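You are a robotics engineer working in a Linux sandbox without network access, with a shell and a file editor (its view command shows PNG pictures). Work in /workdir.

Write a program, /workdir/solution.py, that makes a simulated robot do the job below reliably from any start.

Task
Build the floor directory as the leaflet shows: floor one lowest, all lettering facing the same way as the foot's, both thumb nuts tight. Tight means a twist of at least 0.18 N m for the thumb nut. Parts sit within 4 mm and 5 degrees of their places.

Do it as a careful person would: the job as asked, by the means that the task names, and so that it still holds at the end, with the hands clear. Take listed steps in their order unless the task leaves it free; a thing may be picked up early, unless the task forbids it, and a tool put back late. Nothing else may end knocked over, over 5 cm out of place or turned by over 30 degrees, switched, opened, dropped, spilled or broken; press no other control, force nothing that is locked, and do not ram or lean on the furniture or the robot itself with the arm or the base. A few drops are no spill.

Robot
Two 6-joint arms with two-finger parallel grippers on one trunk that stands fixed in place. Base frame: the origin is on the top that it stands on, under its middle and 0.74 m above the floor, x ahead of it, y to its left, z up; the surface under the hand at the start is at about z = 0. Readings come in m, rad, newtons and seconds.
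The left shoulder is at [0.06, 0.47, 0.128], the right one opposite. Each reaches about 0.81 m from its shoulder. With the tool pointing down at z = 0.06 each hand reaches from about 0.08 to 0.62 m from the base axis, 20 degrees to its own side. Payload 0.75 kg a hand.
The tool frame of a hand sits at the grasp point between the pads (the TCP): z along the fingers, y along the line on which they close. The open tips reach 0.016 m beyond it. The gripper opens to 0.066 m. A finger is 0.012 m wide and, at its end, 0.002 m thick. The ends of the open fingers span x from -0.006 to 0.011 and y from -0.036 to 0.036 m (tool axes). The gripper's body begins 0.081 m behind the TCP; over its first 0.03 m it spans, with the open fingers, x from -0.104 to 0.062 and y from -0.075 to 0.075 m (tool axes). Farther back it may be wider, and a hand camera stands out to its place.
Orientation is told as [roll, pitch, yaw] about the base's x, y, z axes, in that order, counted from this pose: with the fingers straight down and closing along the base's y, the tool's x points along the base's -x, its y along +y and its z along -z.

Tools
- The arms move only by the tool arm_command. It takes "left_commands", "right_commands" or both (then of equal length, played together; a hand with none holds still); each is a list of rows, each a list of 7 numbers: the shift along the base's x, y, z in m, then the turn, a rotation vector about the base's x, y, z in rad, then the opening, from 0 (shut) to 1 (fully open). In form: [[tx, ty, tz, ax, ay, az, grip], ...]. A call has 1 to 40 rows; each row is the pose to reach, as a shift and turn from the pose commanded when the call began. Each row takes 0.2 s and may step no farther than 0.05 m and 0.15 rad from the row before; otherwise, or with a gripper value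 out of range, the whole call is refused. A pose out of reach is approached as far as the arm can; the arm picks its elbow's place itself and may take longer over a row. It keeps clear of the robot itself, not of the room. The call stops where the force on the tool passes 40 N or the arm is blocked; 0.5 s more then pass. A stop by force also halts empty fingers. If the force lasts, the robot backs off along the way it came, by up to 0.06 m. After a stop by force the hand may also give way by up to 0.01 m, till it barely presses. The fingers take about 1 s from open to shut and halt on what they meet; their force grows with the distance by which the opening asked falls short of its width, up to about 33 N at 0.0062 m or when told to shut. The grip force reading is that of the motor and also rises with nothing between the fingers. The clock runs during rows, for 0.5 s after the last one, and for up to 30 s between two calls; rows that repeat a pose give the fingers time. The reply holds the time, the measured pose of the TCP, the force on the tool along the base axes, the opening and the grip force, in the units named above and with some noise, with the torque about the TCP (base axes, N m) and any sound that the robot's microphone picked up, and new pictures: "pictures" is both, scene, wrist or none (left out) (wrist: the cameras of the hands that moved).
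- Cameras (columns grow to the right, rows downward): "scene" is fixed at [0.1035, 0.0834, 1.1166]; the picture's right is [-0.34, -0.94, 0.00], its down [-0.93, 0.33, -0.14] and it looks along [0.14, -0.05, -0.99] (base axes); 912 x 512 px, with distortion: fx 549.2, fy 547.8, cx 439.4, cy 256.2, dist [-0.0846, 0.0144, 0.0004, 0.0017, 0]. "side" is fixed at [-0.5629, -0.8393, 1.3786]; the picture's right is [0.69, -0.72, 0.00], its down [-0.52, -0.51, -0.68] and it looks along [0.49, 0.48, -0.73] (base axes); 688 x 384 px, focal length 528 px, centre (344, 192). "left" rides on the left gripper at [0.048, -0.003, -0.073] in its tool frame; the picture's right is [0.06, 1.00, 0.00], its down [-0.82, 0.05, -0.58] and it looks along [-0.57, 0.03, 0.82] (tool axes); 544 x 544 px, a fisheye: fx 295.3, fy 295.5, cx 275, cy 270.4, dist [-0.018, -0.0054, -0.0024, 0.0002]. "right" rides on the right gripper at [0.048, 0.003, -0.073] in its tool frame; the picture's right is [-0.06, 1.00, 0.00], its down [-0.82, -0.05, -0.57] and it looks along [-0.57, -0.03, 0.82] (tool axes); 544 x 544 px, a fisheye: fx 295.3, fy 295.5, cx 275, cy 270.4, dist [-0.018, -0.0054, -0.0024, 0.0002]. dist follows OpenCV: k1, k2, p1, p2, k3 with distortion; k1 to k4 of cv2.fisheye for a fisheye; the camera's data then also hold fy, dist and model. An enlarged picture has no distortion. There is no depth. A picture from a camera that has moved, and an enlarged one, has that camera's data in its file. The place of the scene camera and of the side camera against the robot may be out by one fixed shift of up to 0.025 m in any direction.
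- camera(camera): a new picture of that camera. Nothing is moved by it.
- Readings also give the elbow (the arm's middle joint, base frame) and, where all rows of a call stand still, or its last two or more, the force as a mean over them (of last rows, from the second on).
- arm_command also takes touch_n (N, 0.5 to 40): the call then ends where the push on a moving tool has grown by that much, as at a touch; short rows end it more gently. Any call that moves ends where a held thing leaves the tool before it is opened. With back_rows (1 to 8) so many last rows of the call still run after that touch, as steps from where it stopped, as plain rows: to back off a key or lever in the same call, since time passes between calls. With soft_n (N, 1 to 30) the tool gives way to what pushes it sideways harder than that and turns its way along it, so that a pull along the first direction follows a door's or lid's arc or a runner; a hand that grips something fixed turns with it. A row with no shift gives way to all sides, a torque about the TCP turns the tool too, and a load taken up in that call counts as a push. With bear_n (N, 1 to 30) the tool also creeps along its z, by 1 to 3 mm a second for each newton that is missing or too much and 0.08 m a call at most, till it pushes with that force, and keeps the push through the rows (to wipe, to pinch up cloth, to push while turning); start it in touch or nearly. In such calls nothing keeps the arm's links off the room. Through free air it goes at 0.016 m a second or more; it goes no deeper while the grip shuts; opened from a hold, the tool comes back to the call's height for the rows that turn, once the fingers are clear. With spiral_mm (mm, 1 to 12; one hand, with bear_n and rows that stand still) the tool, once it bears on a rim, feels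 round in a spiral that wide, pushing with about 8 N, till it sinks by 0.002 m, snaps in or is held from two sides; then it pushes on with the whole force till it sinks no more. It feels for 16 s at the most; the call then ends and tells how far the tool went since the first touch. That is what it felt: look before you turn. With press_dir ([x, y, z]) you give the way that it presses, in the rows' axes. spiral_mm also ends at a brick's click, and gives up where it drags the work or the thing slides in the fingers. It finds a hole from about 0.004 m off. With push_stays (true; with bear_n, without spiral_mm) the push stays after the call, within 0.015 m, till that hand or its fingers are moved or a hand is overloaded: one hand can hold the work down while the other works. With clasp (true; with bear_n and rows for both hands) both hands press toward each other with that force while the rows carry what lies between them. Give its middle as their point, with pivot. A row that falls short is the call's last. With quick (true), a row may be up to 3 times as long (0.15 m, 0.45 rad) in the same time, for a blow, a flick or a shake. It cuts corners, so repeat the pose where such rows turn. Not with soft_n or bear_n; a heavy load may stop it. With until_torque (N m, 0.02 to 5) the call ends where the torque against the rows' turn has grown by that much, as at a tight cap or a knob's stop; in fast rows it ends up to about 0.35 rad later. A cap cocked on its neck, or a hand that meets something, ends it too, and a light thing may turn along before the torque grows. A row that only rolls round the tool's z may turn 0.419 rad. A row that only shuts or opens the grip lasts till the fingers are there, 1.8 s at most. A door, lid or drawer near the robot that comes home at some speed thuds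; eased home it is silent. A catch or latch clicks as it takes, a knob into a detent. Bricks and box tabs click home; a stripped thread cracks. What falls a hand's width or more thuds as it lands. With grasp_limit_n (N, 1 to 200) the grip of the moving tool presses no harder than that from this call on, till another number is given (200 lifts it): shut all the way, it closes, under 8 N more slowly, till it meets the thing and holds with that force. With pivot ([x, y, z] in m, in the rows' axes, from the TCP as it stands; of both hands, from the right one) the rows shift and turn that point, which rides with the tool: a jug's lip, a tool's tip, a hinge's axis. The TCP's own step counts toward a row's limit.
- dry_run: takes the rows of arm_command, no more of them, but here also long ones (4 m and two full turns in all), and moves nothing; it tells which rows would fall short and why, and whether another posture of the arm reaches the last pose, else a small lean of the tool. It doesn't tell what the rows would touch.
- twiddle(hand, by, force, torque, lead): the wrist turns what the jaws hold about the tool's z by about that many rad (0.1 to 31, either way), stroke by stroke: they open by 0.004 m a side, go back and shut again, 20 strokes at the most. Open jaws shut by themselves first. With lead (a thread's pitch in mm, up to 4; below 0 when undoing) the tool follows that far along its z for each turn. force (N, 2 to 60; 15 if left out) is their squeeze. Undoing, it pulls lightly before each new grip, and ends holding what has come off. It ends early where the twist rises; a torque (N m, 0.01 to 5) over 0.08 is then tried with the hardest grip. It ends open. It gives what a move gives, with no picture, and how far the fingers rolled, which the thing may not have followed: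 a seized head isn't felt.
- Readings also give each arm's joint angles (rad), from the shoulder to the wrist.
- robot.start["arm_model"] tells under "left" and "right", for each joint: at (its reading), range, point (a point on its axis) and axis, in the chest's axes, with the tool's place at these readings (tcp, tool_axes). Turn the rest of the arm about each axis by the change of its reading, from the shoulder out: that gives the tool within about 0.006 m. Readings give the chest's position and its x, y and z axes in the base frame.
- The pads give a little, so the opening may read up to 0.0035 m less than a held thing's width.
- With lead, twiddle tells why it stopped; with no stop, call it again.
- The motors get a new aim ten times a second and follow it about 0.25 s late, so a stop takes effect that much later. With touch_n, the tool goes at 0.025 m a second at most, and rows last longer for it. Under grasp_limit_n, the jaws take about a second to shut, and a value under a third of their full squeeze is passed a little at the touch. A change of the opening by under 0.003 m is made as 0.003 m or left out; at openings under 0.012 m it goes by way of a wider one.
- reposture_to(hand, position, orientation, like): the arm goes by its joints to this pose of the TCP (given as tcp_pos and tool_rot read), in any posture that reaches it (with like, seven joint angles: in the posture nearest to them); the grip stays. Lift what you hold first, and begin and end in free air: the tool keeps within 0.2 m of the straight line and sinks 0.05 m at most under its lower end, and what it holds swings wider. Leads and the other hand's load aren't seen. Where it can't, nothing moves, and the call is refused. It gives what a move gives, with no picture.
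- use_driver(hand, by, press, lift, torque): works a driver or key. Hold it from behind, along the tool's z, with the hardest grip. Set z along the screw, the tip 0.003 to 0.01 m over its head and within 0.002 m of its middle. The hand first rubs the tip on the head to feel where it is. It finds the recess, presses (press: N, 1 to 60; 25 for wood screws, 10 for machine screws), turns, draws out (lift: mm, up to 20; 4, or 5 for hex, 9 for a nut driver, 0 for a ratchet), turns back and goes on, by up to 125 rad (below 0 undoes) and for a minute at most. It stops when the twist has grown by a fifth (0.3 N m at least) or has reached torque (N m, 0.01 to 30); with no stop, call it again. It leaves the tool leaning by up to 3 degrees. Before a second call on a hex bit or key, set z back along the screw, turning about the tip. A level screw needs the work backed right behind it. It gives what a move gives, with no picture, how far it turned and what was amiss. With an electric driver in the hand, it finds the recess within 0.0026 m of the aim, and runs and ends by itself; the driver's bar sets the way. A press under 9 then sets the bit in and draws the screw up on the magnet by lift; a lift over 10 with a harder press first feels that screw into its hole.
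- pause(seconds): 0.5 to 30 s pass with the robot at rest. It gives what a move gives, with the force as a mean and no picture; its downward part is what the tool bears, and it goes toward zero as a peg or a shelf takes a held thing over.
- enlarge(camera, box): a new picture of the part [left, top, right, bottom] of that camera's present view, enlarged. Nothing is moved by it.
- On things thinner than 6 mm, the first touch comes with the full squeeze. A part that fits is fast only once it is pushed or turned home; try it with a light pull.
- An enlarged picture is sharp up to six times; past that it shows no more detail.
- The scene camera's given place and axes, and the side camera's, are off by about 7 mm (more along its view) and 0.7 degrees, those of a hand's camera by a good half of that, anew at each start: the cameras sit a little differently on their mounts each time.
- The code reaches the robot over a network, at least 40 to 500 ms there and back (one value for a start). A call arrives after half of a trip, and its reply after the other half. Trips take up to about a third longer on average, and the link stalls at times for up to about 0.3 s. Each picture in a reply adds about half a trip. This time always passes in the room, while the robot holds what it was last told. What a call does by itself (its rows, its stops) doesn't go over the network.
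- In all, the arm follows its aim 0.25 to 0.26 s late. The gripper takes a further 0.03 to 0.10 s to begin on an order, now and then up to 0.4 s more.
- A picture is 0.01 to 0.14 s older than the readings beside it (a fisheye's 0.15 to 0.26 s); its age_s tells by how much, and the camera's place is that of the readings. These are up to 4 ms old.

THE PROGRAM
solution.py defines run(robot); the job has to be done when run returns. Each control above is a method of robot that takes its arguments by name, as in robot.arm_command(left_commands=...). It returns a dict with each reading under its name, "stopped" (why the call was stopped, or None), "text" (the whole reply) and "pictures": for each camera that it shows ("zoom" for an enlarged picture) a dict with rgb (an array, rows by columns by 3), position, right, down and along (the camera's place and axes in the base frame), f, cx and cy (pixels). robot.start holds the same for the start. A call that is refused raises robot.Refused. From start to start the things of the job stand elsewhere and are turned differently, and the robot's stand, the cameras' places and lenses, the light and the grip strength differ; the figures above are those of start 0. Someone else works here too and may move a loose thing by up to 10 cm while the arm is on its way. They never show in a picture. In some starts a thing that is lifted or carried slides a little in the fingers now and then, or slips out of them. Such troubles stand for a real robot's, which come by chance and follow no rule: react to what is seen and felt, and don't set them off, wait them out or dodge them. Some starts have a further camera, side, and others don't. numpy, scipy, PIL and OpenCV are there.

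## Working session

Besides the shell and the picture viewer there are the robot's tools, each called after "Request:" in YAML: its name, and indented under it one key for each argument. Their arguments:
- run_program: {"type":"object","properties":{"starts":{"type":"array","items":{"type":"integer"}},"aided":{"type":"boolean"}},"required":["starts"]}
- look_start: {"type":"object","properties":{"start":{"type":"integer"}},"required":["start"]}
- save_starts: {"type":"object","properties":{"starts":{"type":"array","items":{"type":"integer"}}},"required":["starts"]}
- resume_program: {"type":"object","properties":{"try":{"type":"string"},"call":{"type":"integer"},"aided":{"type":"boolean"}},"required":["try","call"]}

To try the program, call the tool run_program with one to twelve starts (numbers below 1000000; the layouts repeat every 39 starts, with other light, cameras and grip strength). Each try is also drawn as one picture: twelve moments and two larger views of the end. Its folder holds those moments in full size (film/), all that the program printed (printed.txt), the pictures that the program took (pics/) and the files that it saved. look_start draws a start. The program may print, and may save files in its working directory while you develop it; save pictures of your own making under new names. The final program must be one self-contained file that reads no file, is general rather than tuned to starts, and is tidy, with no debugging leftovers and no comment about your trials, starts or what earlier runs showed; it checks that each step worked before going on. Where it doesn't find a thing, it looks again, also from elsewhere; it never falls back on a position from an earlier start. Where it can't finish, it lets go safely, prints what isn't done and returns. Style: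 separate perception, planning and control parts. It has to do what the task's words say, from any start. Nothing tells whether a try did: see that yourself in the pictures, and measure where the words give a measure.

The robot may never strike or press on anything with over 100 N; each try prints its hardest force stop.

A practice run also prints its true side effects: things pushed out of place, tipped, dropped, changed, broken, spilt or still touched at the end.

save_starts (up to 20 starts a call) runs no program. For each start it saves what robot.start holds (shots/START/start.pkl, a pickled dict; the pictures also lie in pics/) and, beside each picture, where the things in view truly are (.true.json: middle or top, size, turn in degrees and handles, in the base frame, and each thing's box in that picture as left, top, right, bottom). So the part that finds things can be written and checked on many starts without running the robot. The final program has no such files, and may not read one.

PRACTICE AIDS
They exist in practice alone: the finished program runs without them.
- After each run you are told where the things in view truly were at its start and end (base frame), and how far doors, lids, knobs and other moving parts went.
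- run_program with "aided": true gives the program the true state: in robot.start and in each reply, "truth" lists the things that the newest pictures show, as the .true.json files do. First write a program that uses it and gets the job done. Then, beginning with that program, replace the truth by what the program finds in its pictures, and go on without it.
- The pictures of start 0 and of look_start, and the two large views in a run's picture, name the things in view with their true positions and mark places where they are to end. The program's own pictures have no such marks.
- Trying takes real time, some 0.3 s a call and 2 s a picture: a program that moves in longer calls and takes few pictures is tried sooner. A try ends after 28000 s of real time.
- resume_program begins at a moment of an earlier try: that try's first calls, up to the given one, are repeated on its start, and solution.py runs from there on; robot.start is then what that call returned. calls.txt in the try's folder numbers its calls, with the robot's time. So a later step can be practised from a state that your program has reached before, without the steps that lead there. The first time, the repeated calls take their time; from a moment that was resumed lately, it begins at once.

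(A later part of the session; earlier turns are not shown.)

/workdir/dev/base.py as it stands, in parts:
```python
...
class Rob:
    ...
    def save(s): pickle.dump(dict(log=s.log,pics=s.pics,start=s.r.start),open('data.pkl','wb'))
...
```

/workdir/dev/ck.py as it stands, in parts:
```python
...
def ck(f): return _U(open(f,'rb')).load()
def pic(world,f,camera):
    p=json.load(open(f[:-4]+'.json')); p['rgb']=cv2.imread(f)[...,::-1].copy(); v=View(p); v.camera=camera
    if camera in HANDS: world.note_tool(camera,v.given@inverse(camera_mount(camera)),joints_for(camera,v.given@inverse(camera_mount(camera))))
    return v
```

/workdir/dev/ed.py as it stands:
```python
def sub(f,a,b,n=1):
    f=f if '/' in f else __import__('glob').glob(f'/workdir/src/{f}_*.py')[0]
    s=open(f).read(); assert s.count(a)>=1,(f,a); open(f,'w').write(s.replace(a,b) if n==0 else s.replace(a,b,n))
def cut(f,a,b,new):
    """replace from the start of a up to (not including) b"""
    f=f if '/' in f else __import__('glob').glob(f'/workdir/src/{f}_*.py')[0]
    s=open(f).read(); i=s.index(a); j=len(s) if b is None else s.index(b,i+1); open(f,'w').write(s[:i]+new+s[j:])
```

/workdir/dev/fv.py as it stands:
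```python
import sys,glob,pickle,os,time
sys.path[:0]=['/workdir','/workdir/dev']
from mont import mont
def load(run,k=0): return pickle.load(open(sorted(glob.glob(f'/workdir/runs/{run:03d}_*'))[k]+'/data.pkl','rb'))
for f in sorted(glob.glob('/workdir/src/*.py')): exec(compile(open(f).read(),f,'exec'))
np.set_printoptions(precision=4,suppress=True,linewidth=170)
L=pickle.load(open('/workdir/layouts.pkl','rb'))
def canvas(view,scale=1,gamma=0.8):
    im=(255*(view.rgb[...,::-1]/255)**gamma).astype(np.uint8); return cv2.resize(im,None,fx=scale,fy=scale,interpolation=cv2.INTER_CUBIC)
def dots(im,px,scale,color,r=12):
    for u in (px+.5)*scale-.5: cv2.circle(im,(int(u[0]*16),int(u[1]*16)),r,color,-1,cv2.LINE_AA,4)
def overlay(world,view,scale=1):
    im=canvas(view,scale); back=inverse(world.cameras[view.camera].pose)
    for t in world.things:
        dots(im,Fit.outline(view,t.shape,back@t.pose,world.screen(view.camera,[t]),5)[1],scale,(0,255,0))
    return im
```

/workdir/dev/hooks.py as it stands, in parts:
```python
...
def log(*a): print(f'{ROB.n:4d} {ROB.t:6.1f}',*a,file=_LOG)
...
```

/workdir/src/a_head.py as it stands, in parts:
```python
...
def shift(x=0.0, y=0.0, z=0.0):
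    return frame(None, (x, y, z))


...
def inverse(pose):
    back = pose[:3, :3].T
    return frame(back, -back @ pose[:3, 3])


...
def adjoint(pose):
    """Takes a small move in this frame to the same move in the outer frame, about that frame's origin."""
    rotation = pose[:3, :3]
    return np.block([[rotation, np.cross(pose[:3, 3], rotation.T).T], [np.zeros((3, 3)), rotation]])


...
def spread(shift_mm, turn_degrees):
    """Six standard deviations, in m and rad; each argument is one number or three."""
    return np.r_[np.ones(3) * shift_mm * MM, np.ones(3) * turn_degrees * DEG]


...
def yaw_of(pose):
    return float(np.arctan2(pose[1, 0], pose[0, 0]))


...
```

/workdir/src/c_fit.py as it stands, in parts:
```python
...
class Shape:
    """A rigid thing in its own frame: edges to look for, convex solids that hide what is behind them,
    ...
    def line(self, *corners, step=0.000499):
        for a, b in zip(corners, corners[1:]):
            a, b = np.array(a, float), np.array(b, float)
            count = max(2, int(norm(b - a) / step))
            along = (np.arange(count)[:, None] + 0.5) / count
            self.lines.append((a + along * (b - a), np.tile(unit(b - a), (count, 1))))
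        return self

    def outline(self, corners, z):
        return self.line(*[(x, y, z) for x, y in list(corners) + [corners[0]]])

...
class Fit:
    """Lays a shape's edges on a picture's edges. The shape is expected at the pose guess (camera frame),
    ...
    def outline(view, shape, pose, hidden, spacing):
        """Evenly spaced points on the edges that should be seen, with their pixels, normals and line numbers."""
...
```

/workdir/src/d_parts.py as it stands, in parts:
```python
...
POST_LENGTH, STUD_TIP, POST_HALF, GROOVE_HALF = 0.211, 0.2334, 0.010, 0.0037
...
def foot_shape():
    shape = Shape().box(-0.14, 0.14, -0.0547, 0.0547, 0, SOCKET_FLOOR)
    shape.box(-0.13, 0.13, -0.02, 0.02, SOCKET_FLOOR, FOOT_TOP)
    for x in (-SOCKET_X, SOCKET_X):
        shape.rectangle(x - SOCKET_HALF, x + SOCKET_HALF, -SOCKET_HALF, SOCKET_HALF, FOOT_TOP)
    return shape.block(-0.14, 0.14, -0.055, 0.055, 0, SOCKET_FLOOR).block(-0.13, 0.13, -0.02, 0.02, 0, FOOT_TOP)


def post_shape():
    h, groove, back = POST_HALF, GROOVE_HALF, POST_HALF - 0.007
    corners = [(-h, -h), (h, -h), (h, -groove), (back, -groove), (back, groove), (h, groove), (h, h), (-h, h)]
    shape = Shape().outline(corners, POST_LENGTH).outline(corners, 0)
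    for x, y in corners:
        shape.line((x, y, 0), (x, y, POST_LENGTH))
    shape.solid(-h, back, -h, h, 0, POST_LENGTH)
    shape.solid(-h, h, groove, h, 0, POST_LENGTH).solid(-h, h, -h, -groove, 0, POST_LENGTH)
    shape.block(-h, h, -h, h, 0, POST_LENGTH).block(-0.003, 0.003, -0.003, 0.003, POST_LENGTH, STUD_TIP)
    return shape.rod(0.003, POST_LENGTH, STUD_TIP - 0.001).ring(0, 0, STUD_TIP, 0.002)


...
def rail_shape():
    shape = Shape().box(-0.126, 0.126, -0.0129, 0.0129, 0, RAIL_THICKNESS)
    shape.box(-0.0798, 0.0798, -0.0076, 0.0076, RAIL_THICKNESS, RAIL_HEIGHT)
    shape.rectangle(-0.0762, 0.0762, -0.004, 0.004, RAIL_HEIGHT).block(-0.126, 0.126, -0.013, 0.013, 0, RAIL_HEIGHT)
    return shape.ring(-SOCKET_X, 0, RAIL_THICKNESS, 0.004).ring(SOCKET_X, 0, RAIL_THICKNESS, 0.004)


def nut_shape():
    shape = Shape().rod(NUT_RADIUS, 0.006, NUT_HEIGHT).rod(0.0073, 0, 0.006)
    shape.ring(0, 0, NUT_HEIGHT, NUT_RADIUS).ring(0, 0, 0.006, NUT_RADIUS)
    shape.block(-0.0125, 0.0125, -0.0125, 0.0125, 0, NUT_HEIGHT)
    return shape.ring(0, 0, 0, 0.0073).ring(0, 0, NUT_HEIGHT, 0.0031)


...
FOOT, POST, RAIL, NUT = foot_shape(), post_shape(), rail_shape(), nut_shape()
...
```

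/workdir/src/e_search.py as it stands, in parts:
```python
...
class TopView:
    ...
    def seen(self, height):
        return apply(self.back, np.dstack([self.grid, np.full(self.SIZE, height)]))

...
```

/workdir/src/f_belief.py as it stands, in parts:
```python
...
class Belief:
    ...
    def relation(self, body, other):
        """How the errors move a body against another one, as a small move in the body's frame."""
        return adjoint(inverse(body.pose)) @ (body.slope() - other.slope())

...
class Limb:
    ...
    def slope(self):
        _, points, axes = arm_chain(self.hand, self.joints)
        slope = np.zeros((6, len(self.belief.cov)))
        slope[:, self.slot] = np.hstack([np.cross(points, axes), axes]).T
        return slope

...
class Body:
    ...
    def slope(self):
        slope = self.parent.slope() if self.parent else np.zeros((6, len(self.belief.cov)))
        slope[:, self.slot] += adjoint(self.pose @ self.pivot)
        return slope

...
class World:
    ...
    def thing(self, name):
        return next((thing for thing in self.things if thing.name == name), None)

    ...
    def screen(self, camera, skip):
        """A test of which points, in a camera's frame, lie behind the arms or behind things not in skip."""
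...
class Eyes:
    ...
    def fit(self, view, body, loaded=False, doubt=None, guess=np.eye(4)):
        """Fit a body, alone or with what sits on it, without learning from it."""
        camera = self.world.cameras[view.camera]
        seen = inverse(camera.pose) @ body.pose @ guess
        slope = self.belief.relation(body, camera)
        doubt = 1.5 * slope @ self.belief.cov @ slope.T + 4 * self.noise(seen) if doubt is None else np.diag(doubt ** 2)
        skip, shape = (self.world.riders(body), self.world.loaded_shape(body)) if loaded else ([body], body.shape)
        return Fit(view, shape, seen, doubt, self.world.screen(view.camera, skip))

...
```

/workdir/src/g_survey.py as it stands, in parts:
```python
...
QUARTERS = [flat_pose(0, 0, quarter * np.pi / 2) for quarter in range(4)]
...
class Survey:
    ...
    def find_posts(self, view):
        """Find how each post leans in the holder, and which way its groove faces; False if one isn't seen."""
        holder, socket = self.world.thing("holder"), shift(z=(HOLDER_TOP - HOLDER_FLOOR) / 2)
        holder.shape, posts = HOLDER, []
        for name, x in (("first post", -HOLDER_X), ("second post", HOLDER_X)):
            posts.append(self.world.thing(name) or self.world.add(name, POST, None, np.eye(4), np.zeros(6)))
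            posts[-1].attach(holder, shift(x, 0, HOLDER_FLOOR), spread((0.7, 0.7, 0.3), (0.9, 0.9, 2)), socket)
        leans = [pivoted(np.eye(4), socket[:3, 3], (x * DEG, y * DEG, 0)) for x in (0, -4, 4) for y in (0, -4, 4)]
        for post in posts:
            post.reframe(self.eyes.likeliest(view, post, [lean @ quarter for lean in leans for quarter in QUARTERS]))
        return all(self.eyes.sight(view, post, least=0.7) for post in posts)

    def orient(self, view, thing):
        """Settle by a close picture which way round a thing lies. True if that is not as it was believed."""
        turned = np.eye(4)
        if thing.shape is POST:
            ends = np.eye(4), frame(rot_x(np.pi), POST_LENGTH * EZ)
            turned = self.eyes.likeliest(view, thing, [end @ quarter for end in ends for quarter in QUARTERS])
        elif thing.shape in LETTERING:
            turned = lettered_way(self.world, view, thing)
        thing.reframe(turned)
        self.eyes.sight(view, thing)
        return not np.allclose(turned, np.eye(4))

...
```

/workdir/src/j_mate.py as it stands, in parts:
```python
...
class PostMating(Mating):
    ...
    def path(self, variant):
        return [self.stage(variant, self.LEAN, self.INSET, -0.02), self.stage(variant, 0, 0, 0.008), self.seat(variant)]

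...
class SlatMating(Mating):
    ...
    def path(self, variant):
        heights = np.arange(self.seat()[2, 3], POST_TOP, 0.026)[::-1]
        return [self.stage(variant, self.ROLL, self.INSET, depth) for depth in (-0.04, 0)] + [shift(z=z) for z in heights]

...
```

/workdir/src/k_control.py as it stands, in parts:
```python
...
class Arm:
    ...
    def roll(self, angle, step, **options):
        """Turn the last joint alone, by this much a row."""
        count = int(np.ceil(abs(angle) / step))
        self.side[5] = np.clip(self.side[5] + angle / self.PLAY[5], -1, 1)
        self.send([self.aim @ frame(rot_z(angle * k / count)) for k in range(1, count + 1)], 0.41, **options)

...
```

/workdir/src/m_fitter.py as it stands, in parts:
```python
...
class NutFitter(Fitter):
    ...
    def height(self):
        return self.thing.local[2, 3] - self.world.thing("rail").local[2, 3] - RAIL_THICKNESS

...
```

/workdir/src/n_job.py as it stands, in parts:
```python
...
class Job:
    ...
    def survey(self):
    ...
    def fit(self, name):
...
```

```bash
cd /workdir && cat dev/ck.py dev/l1.py | head -60; python3 - <<'EOF'
import glob,re,collections,numpy as np
for f in sorted(glob.glob('runs/0[23]*/log.txt')):
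    L=[l for l in open(f) if ' fit ' in l and ' post ' in l]
    by=collections.defaultdict(list)
    for l in L:
        m=re.match(r'\s*(\d+)\s+\S+\s+fit (\w+)\s+(\w+ post)\s+n=\s*(\d+) m=(\S+)',l)
        if m: by[(int(m[1]),m[3])].append((int(m[4]),float(m[5])))
    out=[]
    for (c,p),v in by.items():
        if len(v)>=36 and c<60:
            a=np.array(v[:36]).reshape(9,4,2); s=''
            for th in (.5,.3):
                me=(a[...,0]*(a[...,1]-th)).max(0); o=np.argsort(-me); s+=f' q{o[0]}+{me[o[0]]-me[o[1]]:3.0f}'
            out.append(s+f' m{a[0,o[0],1]:.2f} n{a[0,o[0],0]:.0f}')
    if out: print(f.split('/')[1],' |'.join(out))
EOF
```

```text
"""load checkpoints and saved pictures offline"""
from fv import *
import json
class _R:
    Refused=Exception
class _U(pickle.Unpickler):
    def persistent_load(s,n): return _R() if n=='ROB' else globals()[n]
def ck(f): return _U(open(f,'rb')).load()
def pic(world,f,camera):
    p=json.load(open(f[:-4]+'.json')); p['rgb']=cv2.imread(f)[...,::-1].copy(); v=View(p); v.camera=camera
    if camera in HANDS: world.note_tool(camera,v.given@inverse(camera_mount(camera)),joints_for(camera,v.given@inverse(camera_mount(camera))))
    return v
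from ck import *
for s,true in ((108,-3.5),(111,1),(113,-1),(195,0),(196,0),(198,-2)):
    d=f'/workdir/runs/033_start{s}/'; P=sorted(glob.glob(d+'pics/*.png'))[-2:]
    for mode in ('each','loaded'):
        J=ck(sorted(glob.glob(d+'ck_*'))[-2]); w=J.world; e=J.crew.eyes; foot=w.thing('foot'); parts=w.riders(foot)[1:]
        w.belief.loosen_together(parts,adjoint(foot.pose@shift(z=.02))@spread(0,(.7,0,0))); foot.loosen(spread((1.5,1.5,0),(0,0,.4)))
        out=[]
        for f in P:
            cam=f.split('_')[-1][:-4]; o=other_hand(cam); w.note_tool(o,parking_pose(o),posture(o,parking_pose(o)))
            v=pic(w,f,cam)
            for t in [foot]+(parts if mode=='each' else [w.thing(n) for n in ('first post','second post','rail')]): e.sight(v,t)
            r=w.thing('rail'); Jm=w.belief.relation(r,foot); out.append((round(r.local[1,3]*1e3,1),round(np.sqrt((Jm@w.belief.cov@Jm.T)[1,1])*1e3,2)))
        print(s,true,mode,np.array(out).tolist())
028_start100  q3+ 46 q3+ 60 m0.93 n228 | q0+ 11 q0+ 12 m0.90 n132
028_start105  q3+ 56 q3+ 75 m0.93 n258 | q0+ 11 q0+ 12 m0.96 n165
028_start106  q3+ 53 q3+ 70 m0.94 n242 | q0+  9 q0+ 10 m0.87 n163
028_start108  q3+ 43 q3+ 59 m0.87 n240 | q0+ 19 q0+ 31 m0.83 n211
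028_start109  q3+ 54 q3+ 71 m0.92 n238 | q0+ 11 q0+ 13 m0.93 n160
028_start111  q3+ 87 q3+112 m0.93 n367 | q0+ 11 q0+ 12 m0.15 n220
028_start113  q3+ 23 q3+ 26 m0.96 n220 | q0+  9 q0+ 10 m0.95 n154
028_start132  q3+ 54 q3+ 71 m0.93 n245 | q0+ 13 q0+ 15 m0.95 n161
029_start113  q3+ 24 q3+ 27 m0.97 n220 | q0+  6 q0+  7 m0.94 n154
029_start140  q3+ 53 q3+ 73 m0.95 n255 | q0+  9 q0+ 11 m0.90 n165
033_start108  q3+ 42 q3+ 58 m0.84 n241 | q0+ 16 q0+ 28 m0.82 n211
033_start111  q3+ 84 q3+106 m0.94 n367 | q0+  9 q0+ 11 m0.18 n215
033_start113  q3+ 24 q3+ 28 m0.97 n220 | q0+ 12 q0+ 13 m0.95 n155
033_start195  q3+ 85 q3+115 m0.97 n368 | q0+  7 q2+  5 m0.65 n328
033_start196  q3+ 51 q3+ 70 m0.90 n249 | q0+  5 q2+  6 m0.74 n213
033_start198  q3+ 82 q3+107 m0.97 n366 | q0+  2 q2+ 18 m0.75 n326
035_start197  q3+ 41 q3+ 55 m0.94 n232 | q0+ 30 q0+ 42 m0.94 n209
035_start199  q3+ 47 q3+ 60 m0.94 n231 | q0+ 18 q0+ 21 m0.91 n136
035_start200  q3+ 69 q3+ 85 m0.93 n255 | q0+ 45 q0+ 58 m0.97 n219
035_start201  q3+ 41 q3+ 46 m0.94 n349 | q0+ 10 q0+ 11 m0.92 n231
035_start202  q3+ 75 q3+ 90 m0.91 n248 | q0+ 17 q0+ 29 m0.84 n216
035_start203  q3+ 47 q3+ 61 m0.93 n242 | q0+ 18 q0+ 30 m0.85 n212
035_start204  q3+ 60 q3+ 79 m0.84 n261 | q0+ 10 q0+  8 m0.96 n132
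035_start205  q3+ 58 q3+ 77 m0.93 n253 | q0+  0 q2+ 12 m0.80 n220
```

```bash
cd /workdir && python3 - <<'EOF'
from PIL import Image
import glob,re
W=Image.new('RGB',(1500,1000))
for k,r in enumerate(['035_start203','035_start205','033_start198','033_start196','035_start204','035_start201']):
    z=sorted(glob.glob(f'runs/{r}/pics/*_zoom.png'))
    n=[int(f.split('_')[-2]) for f in sorted(glob.glob(f'runs/{r}/ck_*'))][2]
    calls=open(f'runs/{r}/calls.txt').read().split('\n')
    nz=sum('enlarge' in l for l in calls if l.split() and l.split()[0].rstrip(':').isdigit() and int(l.split()[0].rstrip(':'))<=n)
    im=Image.open(z[nz-1]); print(r,n,z[nz-1],im.size); W.paste(im.resize((500,500)),((k%3)*500,(k//3)*500))
W.save('v/a.png')
EOF
sed -n 28,34p runs/035_start203/calls.txt | cut -c1-150; sed -n 236,283p src/i_grasp.py
```

```text
035_start203 32 runs/035_start203/pics/039_zoom.png (544, 544)
035_start205 32 runs/035_start205/pics/038_zoom.png (544, 544)
033_start198 32 runs/033_start198/pics/041_zoom.png (544, 544)
033_start196 32 runs/033_start196/pics/040_zoom.png (544, 544)
035_start204 32 runs/035_start204/pics/040_zoom.png (544, 544)
035_start201 32 runs/035_start201/pics/038_zoom.png (544, 544)
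28 60.6 s arm_command
29 60.7 s enlarge
30 63.6 s arm_command
31 63.7 s enlarge
32 63.8 s enlarge
33 74.2 s arm_command
34 74.3 s camera
# Planning: viewpoints
# ======================================================================================================

def viewpoint(world, eyes, hand, points, distance, wish, keep_off=()):
    """Joint angles from which a hand's camera shows the points; wish(ray) is the hardship of looking along a ray.
    The other arm needs room for the postures in keep_off. None if there is no such place."""
    room, centre, options = Room(world, hand, OPENING), points.mean(0), []
    room.others = np.vstack([room.others] + [world.arm_balls(other_hand(hand), q) for q in keep_off])
    for bearing, elevation, stretch in itertools.product(np.arange(-180, 180, 15), (5, 20, 35, 50, 65, 80), (0.8, 1, 1.3, 1.7)):
        tool = viewing_pose(hand, centre, bearing * DEG, elevation * DEG, stretch * distance)
        q = posture(hand, tool)
        if q is not None:
            ray = unit(centre - apply(tool, camera_mount(hand)[:3, 3]))
            way = np.abs(q - world.limbs[hand].joints).max()
            options.append((0.3 * strain(q) + 4 * np.log(stretch) ** 2 + wish(ray) + 0.3 * way, q))
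    best, best_cost = None, np.inf
    for cost, q in sorted(options, key=lambda option: option[0]):
        if cost >= best_cost:
            break
        if room.clearance(q) > 0.03:
            with world.supposing(hand, q):
                share = eyes.shown(hand, points).mean()
            if share > 0 and cost + 8 * (1 - share) < best_cost:
                best, best_cost = q, cost + 8 * (1 - share)
    return best


def looking(direction):
    """A wish for the line of sight."""
    return lambda ray: 3 * (1 - ray @ unit(direction))


def dipping(degrees):
    return lambda ray: 6 * (np.arcsin(-ray[2]) - degrees * DEG) ** 2


def from_elsewhere(rays, axis):
    """A wish to look down across an axis, and from another side of it than these rays do."""
    def across(ray):
        return unit(ray - axis * (ray @ axis))

    def wish(ray):
        repeated = sum(max(across(ray) @ across(other) - 0.75, 0) for other in rays)
        return dipping(60)(ray) + 4 * (ray @ axis) ** 2 + 30 * repeated

    return wish
```

View /workdir/v/a.png

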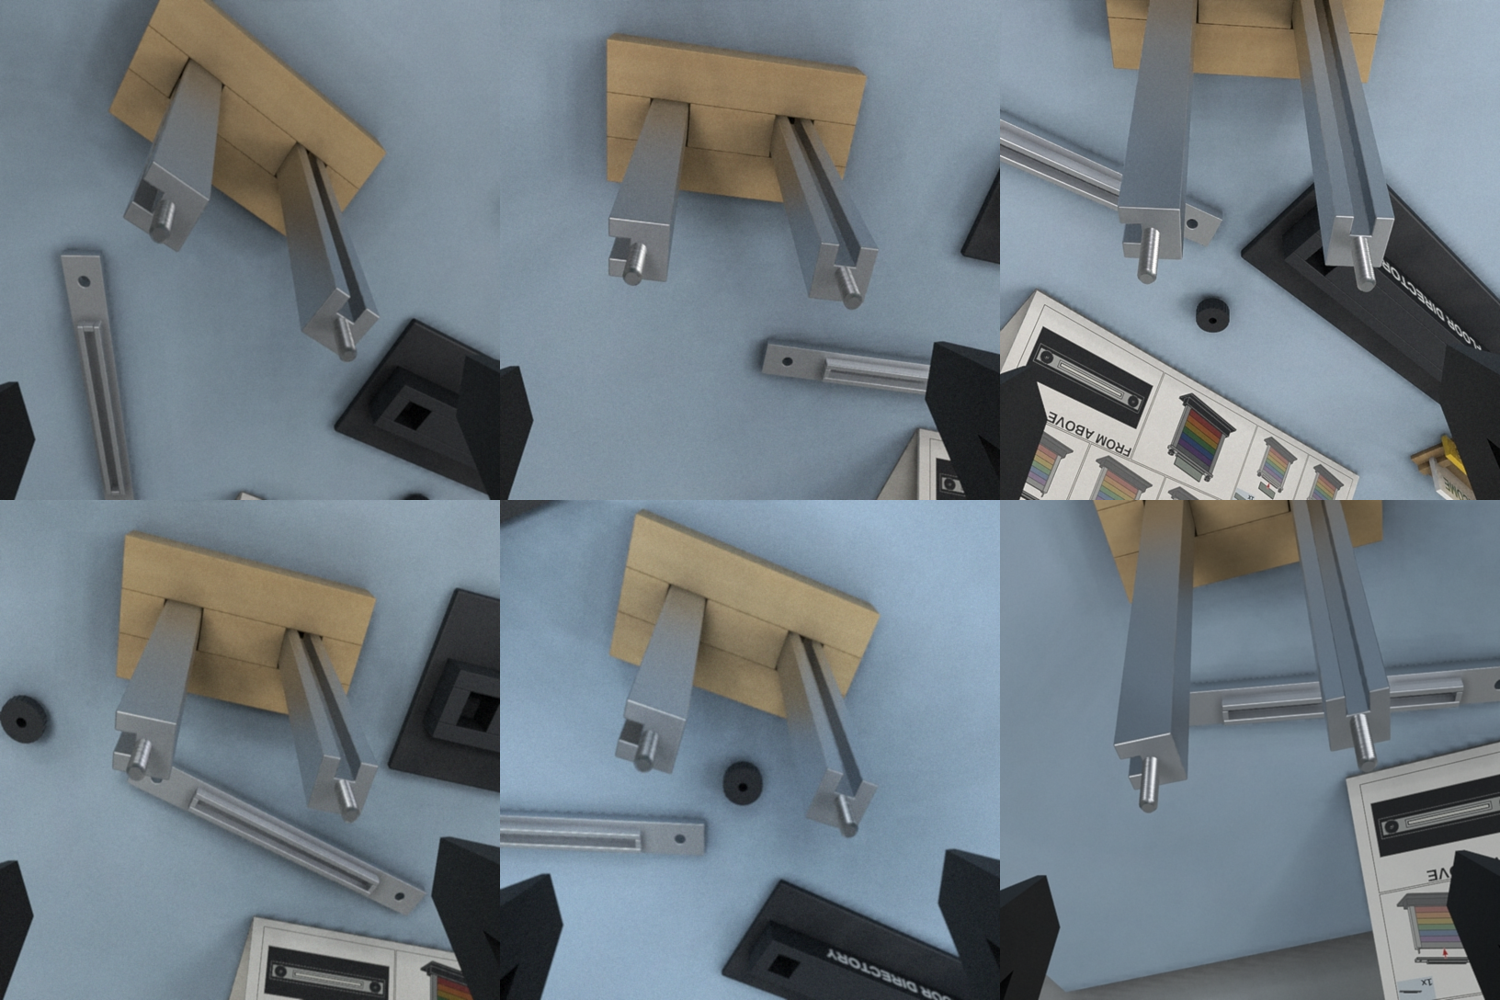

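```bash
cd /workdir && cat dev/fv.py | head -20; sed -n 1,99p src/c_fit.py | sed -n 55,99p; sed -n 75,100p src/d_parts.py; cat > dev/g1.py <<'EOF'
from ck import *
import re
def end_shape(depth):
    h, groove, back = POST_HALF, GROOVE_HALF, POST_HALF - 0.007
    corners = [(-h, -h), (h, -h), (h, -groove), (back, -groove), (back, groove), (h, groove), (h, h), (-h, h)]
    s=Shape().outline(corners,POST_LENGTH); s.solids=POST.solids
    if depth:
        for x,y in corners[2:6]: s.line((x,y,POST_LENGTH-depth),(x,y,POST_LENGTH))
    return s
E=[end_shape(0),end_shape(.01)]
for d in sorted(glob.glob('/workdir/runs/03[35]_*')+glob.glob('/workdir/runs/028_*')):
    C=sorted(glob.glob(d+'/ck_*'))
    L=open(d+'/log.txt').read(); n=int(re.search(r'(\d+)\s+\S+ CHECKPOINT after inspection',L)[1])
    nz=sum('enlarge' in l for l in open(d+'/calls.txt') if l.split()[0].isdigit() and int(l.split()[0])<=n)
    J=ck(glob.glob(d+f'/ck_{n:04d}*')[0]); w=J.world; e=J.crew.eyes
    v=pic(w,sorted(glob.glob(d+'/pics/*_zoom.png'))[nz-1],'right'); out=''
    for name in ('first post','second post'):
        p=w.thing(name); seen=inverse(w.cameras['right'].pose)@p.pose
        q0=round(yaw_of(p.local)/(np.pi/2))%4
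        for S in E:
            dbt=adjoint(shift(z=POST_LENGTH))*spread((.4,.4,.6),(.3,.3,.7)); dbt=dbt@dbt.T
            F=[Fit(v,S,seen@QUARTERS[(k-q0)%4],dbt,w.screen('right',[p]),starts=4,spacing=2) for k in range(4)]
            for me in ([f.score/max(f.count,1) for f in F],[f.match for f in F]):
                me=np.array(me); o=np.argsort(-me); out+=f' q{o[0]}+{me[o[0]]-me[o[1]]:.2f}'
        out+=f' n{F[0].count} |'
    print(d.split('/')[-1],out)
EOF
cd dev && python3 g1.py
```

```text
import sys,glob,pickle,os,time
sys.path[:0]=['/workdir','/workdir/dev']
from mont import mont
def load(run,k=0): return pickle.load(open(sorted(glob.glob(f'/workdir/runs/{run:03d}_*'))[k]+'/data.pkl','rb'))
for f in sorted(glob.glob('/workdir/src/*.py')): exec(compile(open(f).read(),f,'exec'))
np.set_printoptions(precision=4,suppress=True,linewidth=170)
L=pickle.load(open('/workdir/layouts.pkl','rb'))
def canvas(view,scale=1,gamma=0.8):
    im=(255*(view.rgb[...,::-1]/255)**gamma).astype(np.uint8); return cv2.resize(im,None,fx=scale,fy=scale,interpolation=cv2.INTER_CUBIC)
def dots(im,px,scale,color,r=12):
    for u in (px+.5)*scale-.5: cv2.circle(im,(int(u[0]*16),int(u[1]*16)),r,color,-1,cv2.LINE_AA,4)
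def overlay(world,view,scale=1):
    im=canvas(view,scale); back=inverse(world.cameras[view.camera].pose)
    for t in world.things:
        dots(im,Fit.outline(view,t.shape,back@t.pose,world.screen(view.camera,[t]),5)[1],scale,(0,255,0))
    return im
    def edges_across(self, pixels, normals, reach, count=6):
        """The clearest edges on a search line through each pixel: their offsets and strengths (0 to 1)."""
        steps = np.arange(-reach - 2, reach + 3)
        tangents = normals[:, ::-1] * (1, -1)
        line = pixels[:, None] + steps[None, :, None] * normals[:, None]
        strips = np.array([self.sample(self.tone, line + t * tangents[:, None]) for t in (-3, -1.5, 0, 1.5, 3)])
        profile = strips.mean(0)
        slope = np.linalg.norm(profile[:, 2:] - profile[:, :-2], axis=-1)
        skew = np.linalg.norm(strips[-1] - strips[0], axis=-1)[:, 2:-2] / 3
        before, here, after = slope[:, :-2], slope[:, 1:-1], slope[:, 2:]
        clear = np.maximum(here - 1.5 * skew - 0.006, 0) * ((here > before) & (here >= after))
        fine = 0.5 * (before - after) / np.minimum(before - 2 * here + after, -1e-9)
        best = np.argsort(-clear, axis=1)[:, :count]
        offsets = np.take_along_axis(steps[2:-2] + np.clip(fine, -0.5, 0.5), best, 1)
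        strength = np.take_along_axis(clear, best, 1)
        top = strength[:, :1] + 1e-9
        return offsets, strength / (strength + 0.012) * (0.6 + 0.4 * strength / top)


class Shape:
    """A rigid thing in its own frame: edges to look for, convex solids that hide what is behind them,
    and blocks (pose and half sizes) that the arms keep clear of."""

    def __init__(self):
        self.lines, self.rods, self.solids, self.blocks = [], [], [], []

    def line(self, *corners, step=0.000499):
        for a, b in zip(corners, corners[1:]):
            a, b = np.array(a, float), np.array(b, float)
            count = max(2, int(norm(b - a) / step))
            along = (np.arange(count)[:, None] + 0.5) / count
            self.lines.append((a + along * (b - a), np.tile(unit(b - a), (count, 1))))
        return self

    def outline(self, corners, z):
        return self.line(*[(x, y, z) for x, y in list(corners) + [corners[0]]])

    def rectangle(self, x0, x1, y0, y1, z):
        return self.outline([(x0, y0), (x1, y0), (x1, y1), (x0, y1)], z)

    def ring(self, x, y, z, radius):
        angle = np.linspace(0, 2 * np.pi, 120, endpoint=False)
        cos, sin = np.cos(angle), np.sin(angle)
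        self.lines.append((np.c_[x + radius * cos, y + radius * sin, z + 0 * cos], np.c_[-sin, cos, 0 * cos]))
        return self
def holder_shape(full=False):
    """The posts' holder; if full, with posts of which it is not yet known how they lean."""
    shape = Shape().box(-0.07, 0.07, -0.035, 0.035, 0, HOLDER_TOP).block(-0.07, 0.07, -0.035, 0.035, 0, HOLDER_TOP)
    for x in (-HOLDER_X, HOLDER_X) if full else ():
        sides = x - POST_HALF, x + POST_HALF, -POST_HALF, POST_HALF
        shape.rectangle(*sides, HOLDER_TOP).solid(*sides, HOLDER_TOP, HOLDER_FLOOR + POST_LENGTH)
        shape.block(x - 0.025, x + 0.025, -0.025, 0.025, HOLDER_TOP, HOLDER_FLOOR + STUD_TIP)
        for corner in itertools.product(sides[:2], sides[2:]):
            shape.line((*corner, HOLDER_TOP), (*corner, HOLDER_TOP + 0.04))
    return shape


def leaflet_shape():
    """A tent card; its blocks allow for its place being known only roughly."""
    half, front, ridge, back = CARD_HALF, np.array([0, -CARD_DEPTH, 0]), CARD_RIDGE, np.array([0, CARD_DEPTH, 0])
    shape = Shape().line(front - half * EX, front + half * EX, ridge + half * EX, ridge - half * EX, front - half * EX)
    shape.solids.append(hull([point + side * half * EX for point in (front, ridge, back) for side in (-1, 1)]))
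    for foot in (front, back):
        slope = frame(rot_x(np.arctan2(foot[1] - ridge[1], ridge[2])), foot)
        shape.block(-half - 0.008, half + 0.008, -0.006, 0.006, 0, norm(ridge - foot) + 0.005, slope)
    return shape


def hull(points):
    planes = np.unique(ConvexHull(points).equations.round(7), axis=0)
    return planes[:, :3], -planes[:, 3]
028_start100  q3+0.22 q3+0.22 q3+0.24 q3+0.26 n138 | q0+0.04 q0+0.09 q0+0.03 q0+0.09 n155 |
028_start105  q3+0.18 q3+0.20 q3+0.18 q3+0.20 n147 | q0+0.13 q0+0.17 q0+0.12 q0+0.18 n136 |
028_start106  q3+0.17 q3+0.18 q3+0.16 q3+0.18 n154 | q0+0.05 q0+0.09 q0+0.05 q0+0.10 n126 |
028_start108  q3+0.20 q3+0.20 q3+0.19 q3+0.20 n140 | q0+0.11 q0+0.07 q0+0.08 q0+0.04 n172 |
028_start109  q3+0.16 q3+0.21 q3+0.15 q3+0.19 n152 | q0+0.10 q0+0.12 q0+0.10 q0+0.13 n129 |
028_start111  q3+0.17 q3+0.19 q3+0.18 q3+0.21 n153 | q0+0.11 q0+0.13 q0+0.12 q0+0.15 n132 |
028_start113  q3+0.14 q3+0.18 q3+0.14 q3+0.18 n153 | q0+0.09 q0+0.18 q0+0.07 q0+0.16 n115 |
028_start132  q3+0.12 q3+0.15 q3+0.14 q3+0.15 n150 | q0+0.12 q0+0.19 q0+0.11 q0+0.17 n127 |
033_start108  q3+0.20 q3+0.23 q3+0.21 q3+0.23 n142 | q0+0.10 q0+0.08 q0+0.07 q0+0.05 n172 |
033_start111  q3+0.19 q3+0.22 q3+0.21 q3+0.21 n152 | q0+0.12 q0+0.12 q0+0.13 q0+0.14 n130 |
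033_start113  q3+0.13 q3+0.17 q3+0.13 q3+0.18 n152 | q0+0.10 q0+0.18 q0+0.06 q0+0.15 n114 |
033_start195  q3+0.12 q3+0.15 q3+0.14 q3+0.16 n151 | q0+0.11 q0+0.15 q0+0.13 q0+0.15 n125 |
033_start196  q3+0.15 q3+0.19 q3+0.18 q3+0.20 n143 | q0+0.11 q0+0.13 q0+0.11 q0+0.12 n134 |
033_start198  q3+0.20 q3+0.22 q3+0.17 q3+0.22 n152 | q0+0.13 q0+0.16 q0+0.13 q0+0.16 n133 |
035_start197  q3+0.20 q3+0.20 q3+0.20 q3+0.17 n137 | q0+0.07 q0+0.04 q0+0.04 q0+0.03 n167 |
035_start199  q3+0.20 q3+0.22 q3+0.22 q3+0.19 n137 | q0+0.04 q0+0.06 q0+0.04 q0+0.07 n160 |
035_start200  q3+0.20 q3+0.22 q3+0.17 q3+0.22 n146 | q0+0.15 q0+0.17 q0+0.13 q0+0.16 n187 |
035_start201  q3+0.15 q3+0.23 q3+0.13 q3+0.23 n162 | q0+0.12 q0+0.16 q0+0.13 q0+0.16 n123 |
035_start202  q3+0.20 q3+0.21 q3+0.18 q3+0.20 n145 | q0+0.08 q0+0.10 q0+0.05 q0+0.05 n181 |
035_start203  q3+0.17 q3+0.16 q3+0.18 q3+0.17 n139 | q0+0.08 q0+0.08 q0+0.05 q0+0.05 n169 |
035_start204  q3+0.19 q3+0.23 q3+0.20 q3+0.26 n139 | q0+0.12 q0+0.10 q0+0.13 q0+0.11 n140 |
035_start205  q3+0.20 q3+0.19 q3+0.20 q3+0.19 n147 | q0+0.14 q0+0.17 q0+0.14 q0+0.17 n135 |
```

```bash
cd /workdir && cat > /tmp/e.py <<'EOF'
import sys; sys.path.insert(0,'dev')
from ed import *
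sub('d','''def post_shape():
    h, groove''','''def post_shape(ends_only=False):
    h, groove''')
sub('d','''    for x, y in corners:
        shape.line((x, y, 0), (x, y, POST_LENGTH))
''','''    for x, y in () if ends_only else corners:
        shape.line((x, y, 0), (x, y, POST_LENGTH))
''')
sub('g','''    def orient(self, view, thing):''','''    def notches(self, view, post, end):
        """How well a picture shows the groove's notch on each of the four sides of a post's end, at that height."""
        likeliest, hidden = self.eyes.likeliest(view, post, QUARTERS), self.world.screen(view.camera, [post])
        seen = self.eyes.fit(view, post, guess=likeliest).pose @ inverse(likeliest)
        doubt = adjoint(shift(z=end)) * spread(0.4, 0.4)
        fits = [Fit(view, POST_ENDS, seen @ quarter, doubt @ doubt.T, hidden, starts=4, spacing=2) for quarter in QUARTERS]
        return np.array([fit.score - 0.5 * fit.count for fit in fits])

    def orient(self, view, thing):''')
sub('g','''        """Find how each post leans in the holder, and which way its groove faces; False if one isn't seen."""''','''        """Find how each post leans in the holder; False if one isn't seen."""''')
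sub('f','''        slope = self.belief.relation(body, camera)
        doubt = 1.5 * slope @ self.belief.cov @ slope.T + 4''','''        slope = adjoint(inverse(guess)) @ self.belief.relation(body, camera)
        doubt = 1.5 * slope @ self.belief.cov @ slope.T + 4''')
EOF
python3 /tmp/e.py; grep -n "POST\b" src/d_parts.py; cat > dev/g1.py <<'EOF'
from ck import *
import re
for d in sorted(glob.glob('/workdir/runs/03[35]_*')+glob.glob('/workdir/runs/028_*')):
    L=open(d+'/log.txt').read(); n=int(re.search(r'(\d+)\s+\S+ CHECKPOINT after inspection',L)[1])
    nz=sum('enlarge' in l for l in open(d+'/calls.txt') if l.split()[0].isdigit() and int(l.split()[0])<=n)
    J=ck(glob.glob(d+f'/ck_{n:04d}*')[0]); w=J.world; e=J.crew.eyes
    v=pic(w,sorted(glob.glob(d+'/pics/*_zoom.png'))[nz-1],'right'); out=''
    for name in ('first post','second post'):
        p=w.thing(name); q0=round(yaw_of(p.local)/(np.pi/2))%4
        me=np.roll(J.crew.survey.notches(v,p,POST_LENGTH),q0); o=np.argsort(-me); out+=f' q{o[0]}+{me[o[0]]-me[o[1]]:4.0f} {me.round()} |'
    print(d.split('/')[-1],out)
EOF
sed -n 100,125p src/d_parts.py
```

```text
103:FOOT, POST, RAIL, NUT = foot_shape(), post_shape(), rail_shape(), nut_shape()
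105:BOARDS, LOOSE_PARTS = (SLAT, PLATE), (SLAT, PLATE, POST, RAIL, NUT)
    return planes[:, :3], -planes[:, 3]


FOOT, POST, RAIL, NUT = foot_shape(), post_shape(), rail_shape(), nut_shape()
SLAT, PLATE = board_shape(SLAT_HALF, SLAT_HEIGHT), board_shape(PLATE_HALF, PLATE_HEIGHT)
BOARDS, LOOSE_PARTS = (SLAT, PLATE), (SLAT, PLATE, POST, RAIL, NUT)
RACK, FULL_RACK, HOLDER, FULL_HOLDER = rack_shape(), full_rack_shape(), holder_shape(), holder_shape(full=True)
LEAFLET = leaflet_shape()

OPENING = 0.066
TIP = np.array([0.0038, 0.0, 0.0158])


@functools.lru_cache(maxsize=64)
def finger_shape(gap):
    """Both fingers in the tool's frame, at this opening."""
    shape = Shape()
    for side in (-1, 1):
        def at(x, z, out=0.0):
            return x * MM, side * (gap / 2 + (out - 0.44 + 0.1015 * (16.65 - z)) * MM), z * MM

        shape.line(at(18.4, -34.4), at(8.8, 15.8), at(-1.1, 15.8), at(-23.7, -46.4))
        shape.line(at(10.0, -39.4), at(2.5, -1.7), at(-15.9, -52.4))
        shape.line(at(8.8, 15.8, 1.2), at(17.2, -27.4, 16.7))
        shape.solids.append(hull([at(8.8, 15.8), at(-1.1, 15.8), at(8.8, 15.8, 1.4), at(-1.1, 15.8, 1.4),
                                  at(19, -37), at(-26, -52), at(19, -37, 20), at(-26, -52, 20)]))
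```

```bash
cd /workdir && cat > /tmp/e.py <<'EOF'
import sys; sys.path.insert(0,'dev')
from ed import *
sub('d','''FOOT, POST, RAIL, NUT = foot_shape(), post_shape(), rail_shape(), nut_shape()''','''FOOT, POST, POST_ENDS, RAIL, NUT = foot_shape(), post_shape(), post_shape(ends_only=True), rail_shape(), nut_shape()''')
EOF
python3 /tmp/e.py; cd dev; python3 g1.py
```

```text
028_start100  q3+  25 [ 0. -1.  2. 27.] | q0+  10 [35. 26. 16. 10.] |
028_start105  q3+  23 [ 4. 11.  6. 34.] | q0+  18 [40. 22. 13.  7.] |
028_start106  q3+  22 [-3.  5. -7. 27.] | q0+   8 [20. 12. -1. -6.] |
028_start108  q3+  25 [-8. -7. -4. 21.] | q0+  19 [39. 20. 15.  7.] |
028_start109  q3+  19 [ -6.  -1. -16.  18.] | q0+  13 [39. 26. 14. 10.] |
028_start111  q3+  21 [-0.  7. -3. 28.] | q0+  13 [28. 14.  6.  2.] |
028_start113  q3+  21 [10. 18. 12. 39.] | q0+  13 [39. 25. 15. 17.] |
028_start132  q3+  19 [-5.  0. -8. 19.] | q0+  14 [38. 24. 18. 13.] |
033_start108  q3+  24 [-7. -6. -3. 21.] | q0+  19 [40. 21. 17.  8.] |
033_start111  q3+  23 [ 1.  5. -2. 28.] | q0+  16 [30. 15.  6.  2.] |
033_start113  q3+  20 [15. 23. 15. 42.] | q0+  12 [38. 26. 14. 16.] |
033_start195  q3+  15 [-11.  -4.  -5.  11.] | q0+  14 [27. 14.  6.  2.] |
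033_start196  q3+  18 [-10.  -3. -11.  14.] | q0+  15 [24.  9. -2. -7.] |
033_start198  q3+  21 [23. 31. 23. 52.] | q0+  18 [47. 29. 20. 18.] |
035_start197  q3+  25 [11. 11. 16. 41.] | q0+  11 [42. 31. 24. 20.] |
035_start199  q3+  26 [ 3.  4.  8. 33.] | q0+  10 [36. 26. 19. 13.] |
035_start200  q3+  24 [ 4.  9. 15. 39.] | q0+  27 [56. 28. 28. 18.] |
035_start201  q3+  19 [-3.  3. -4. 21.] | q0+  16 [35. 20. 11.  8.] |
035_start202  q3+  24 [ 4.  2.  7. 31.] | q0+  17 [39. 22. 17.  7.] |
035_start203  q3+  22 [ 4.  6. 10. 32.] | q0+  12 [31. 18. 13.  4.] |
035_start204  q3+  22 [-18. -16. -17.   6.] | q0+  17 [40. 23. 15.  7.] |
035_start205  q3+  25 [ 3.  4.  0. 29.] | q0+  18 [36. 18.  9.  4.] |
```

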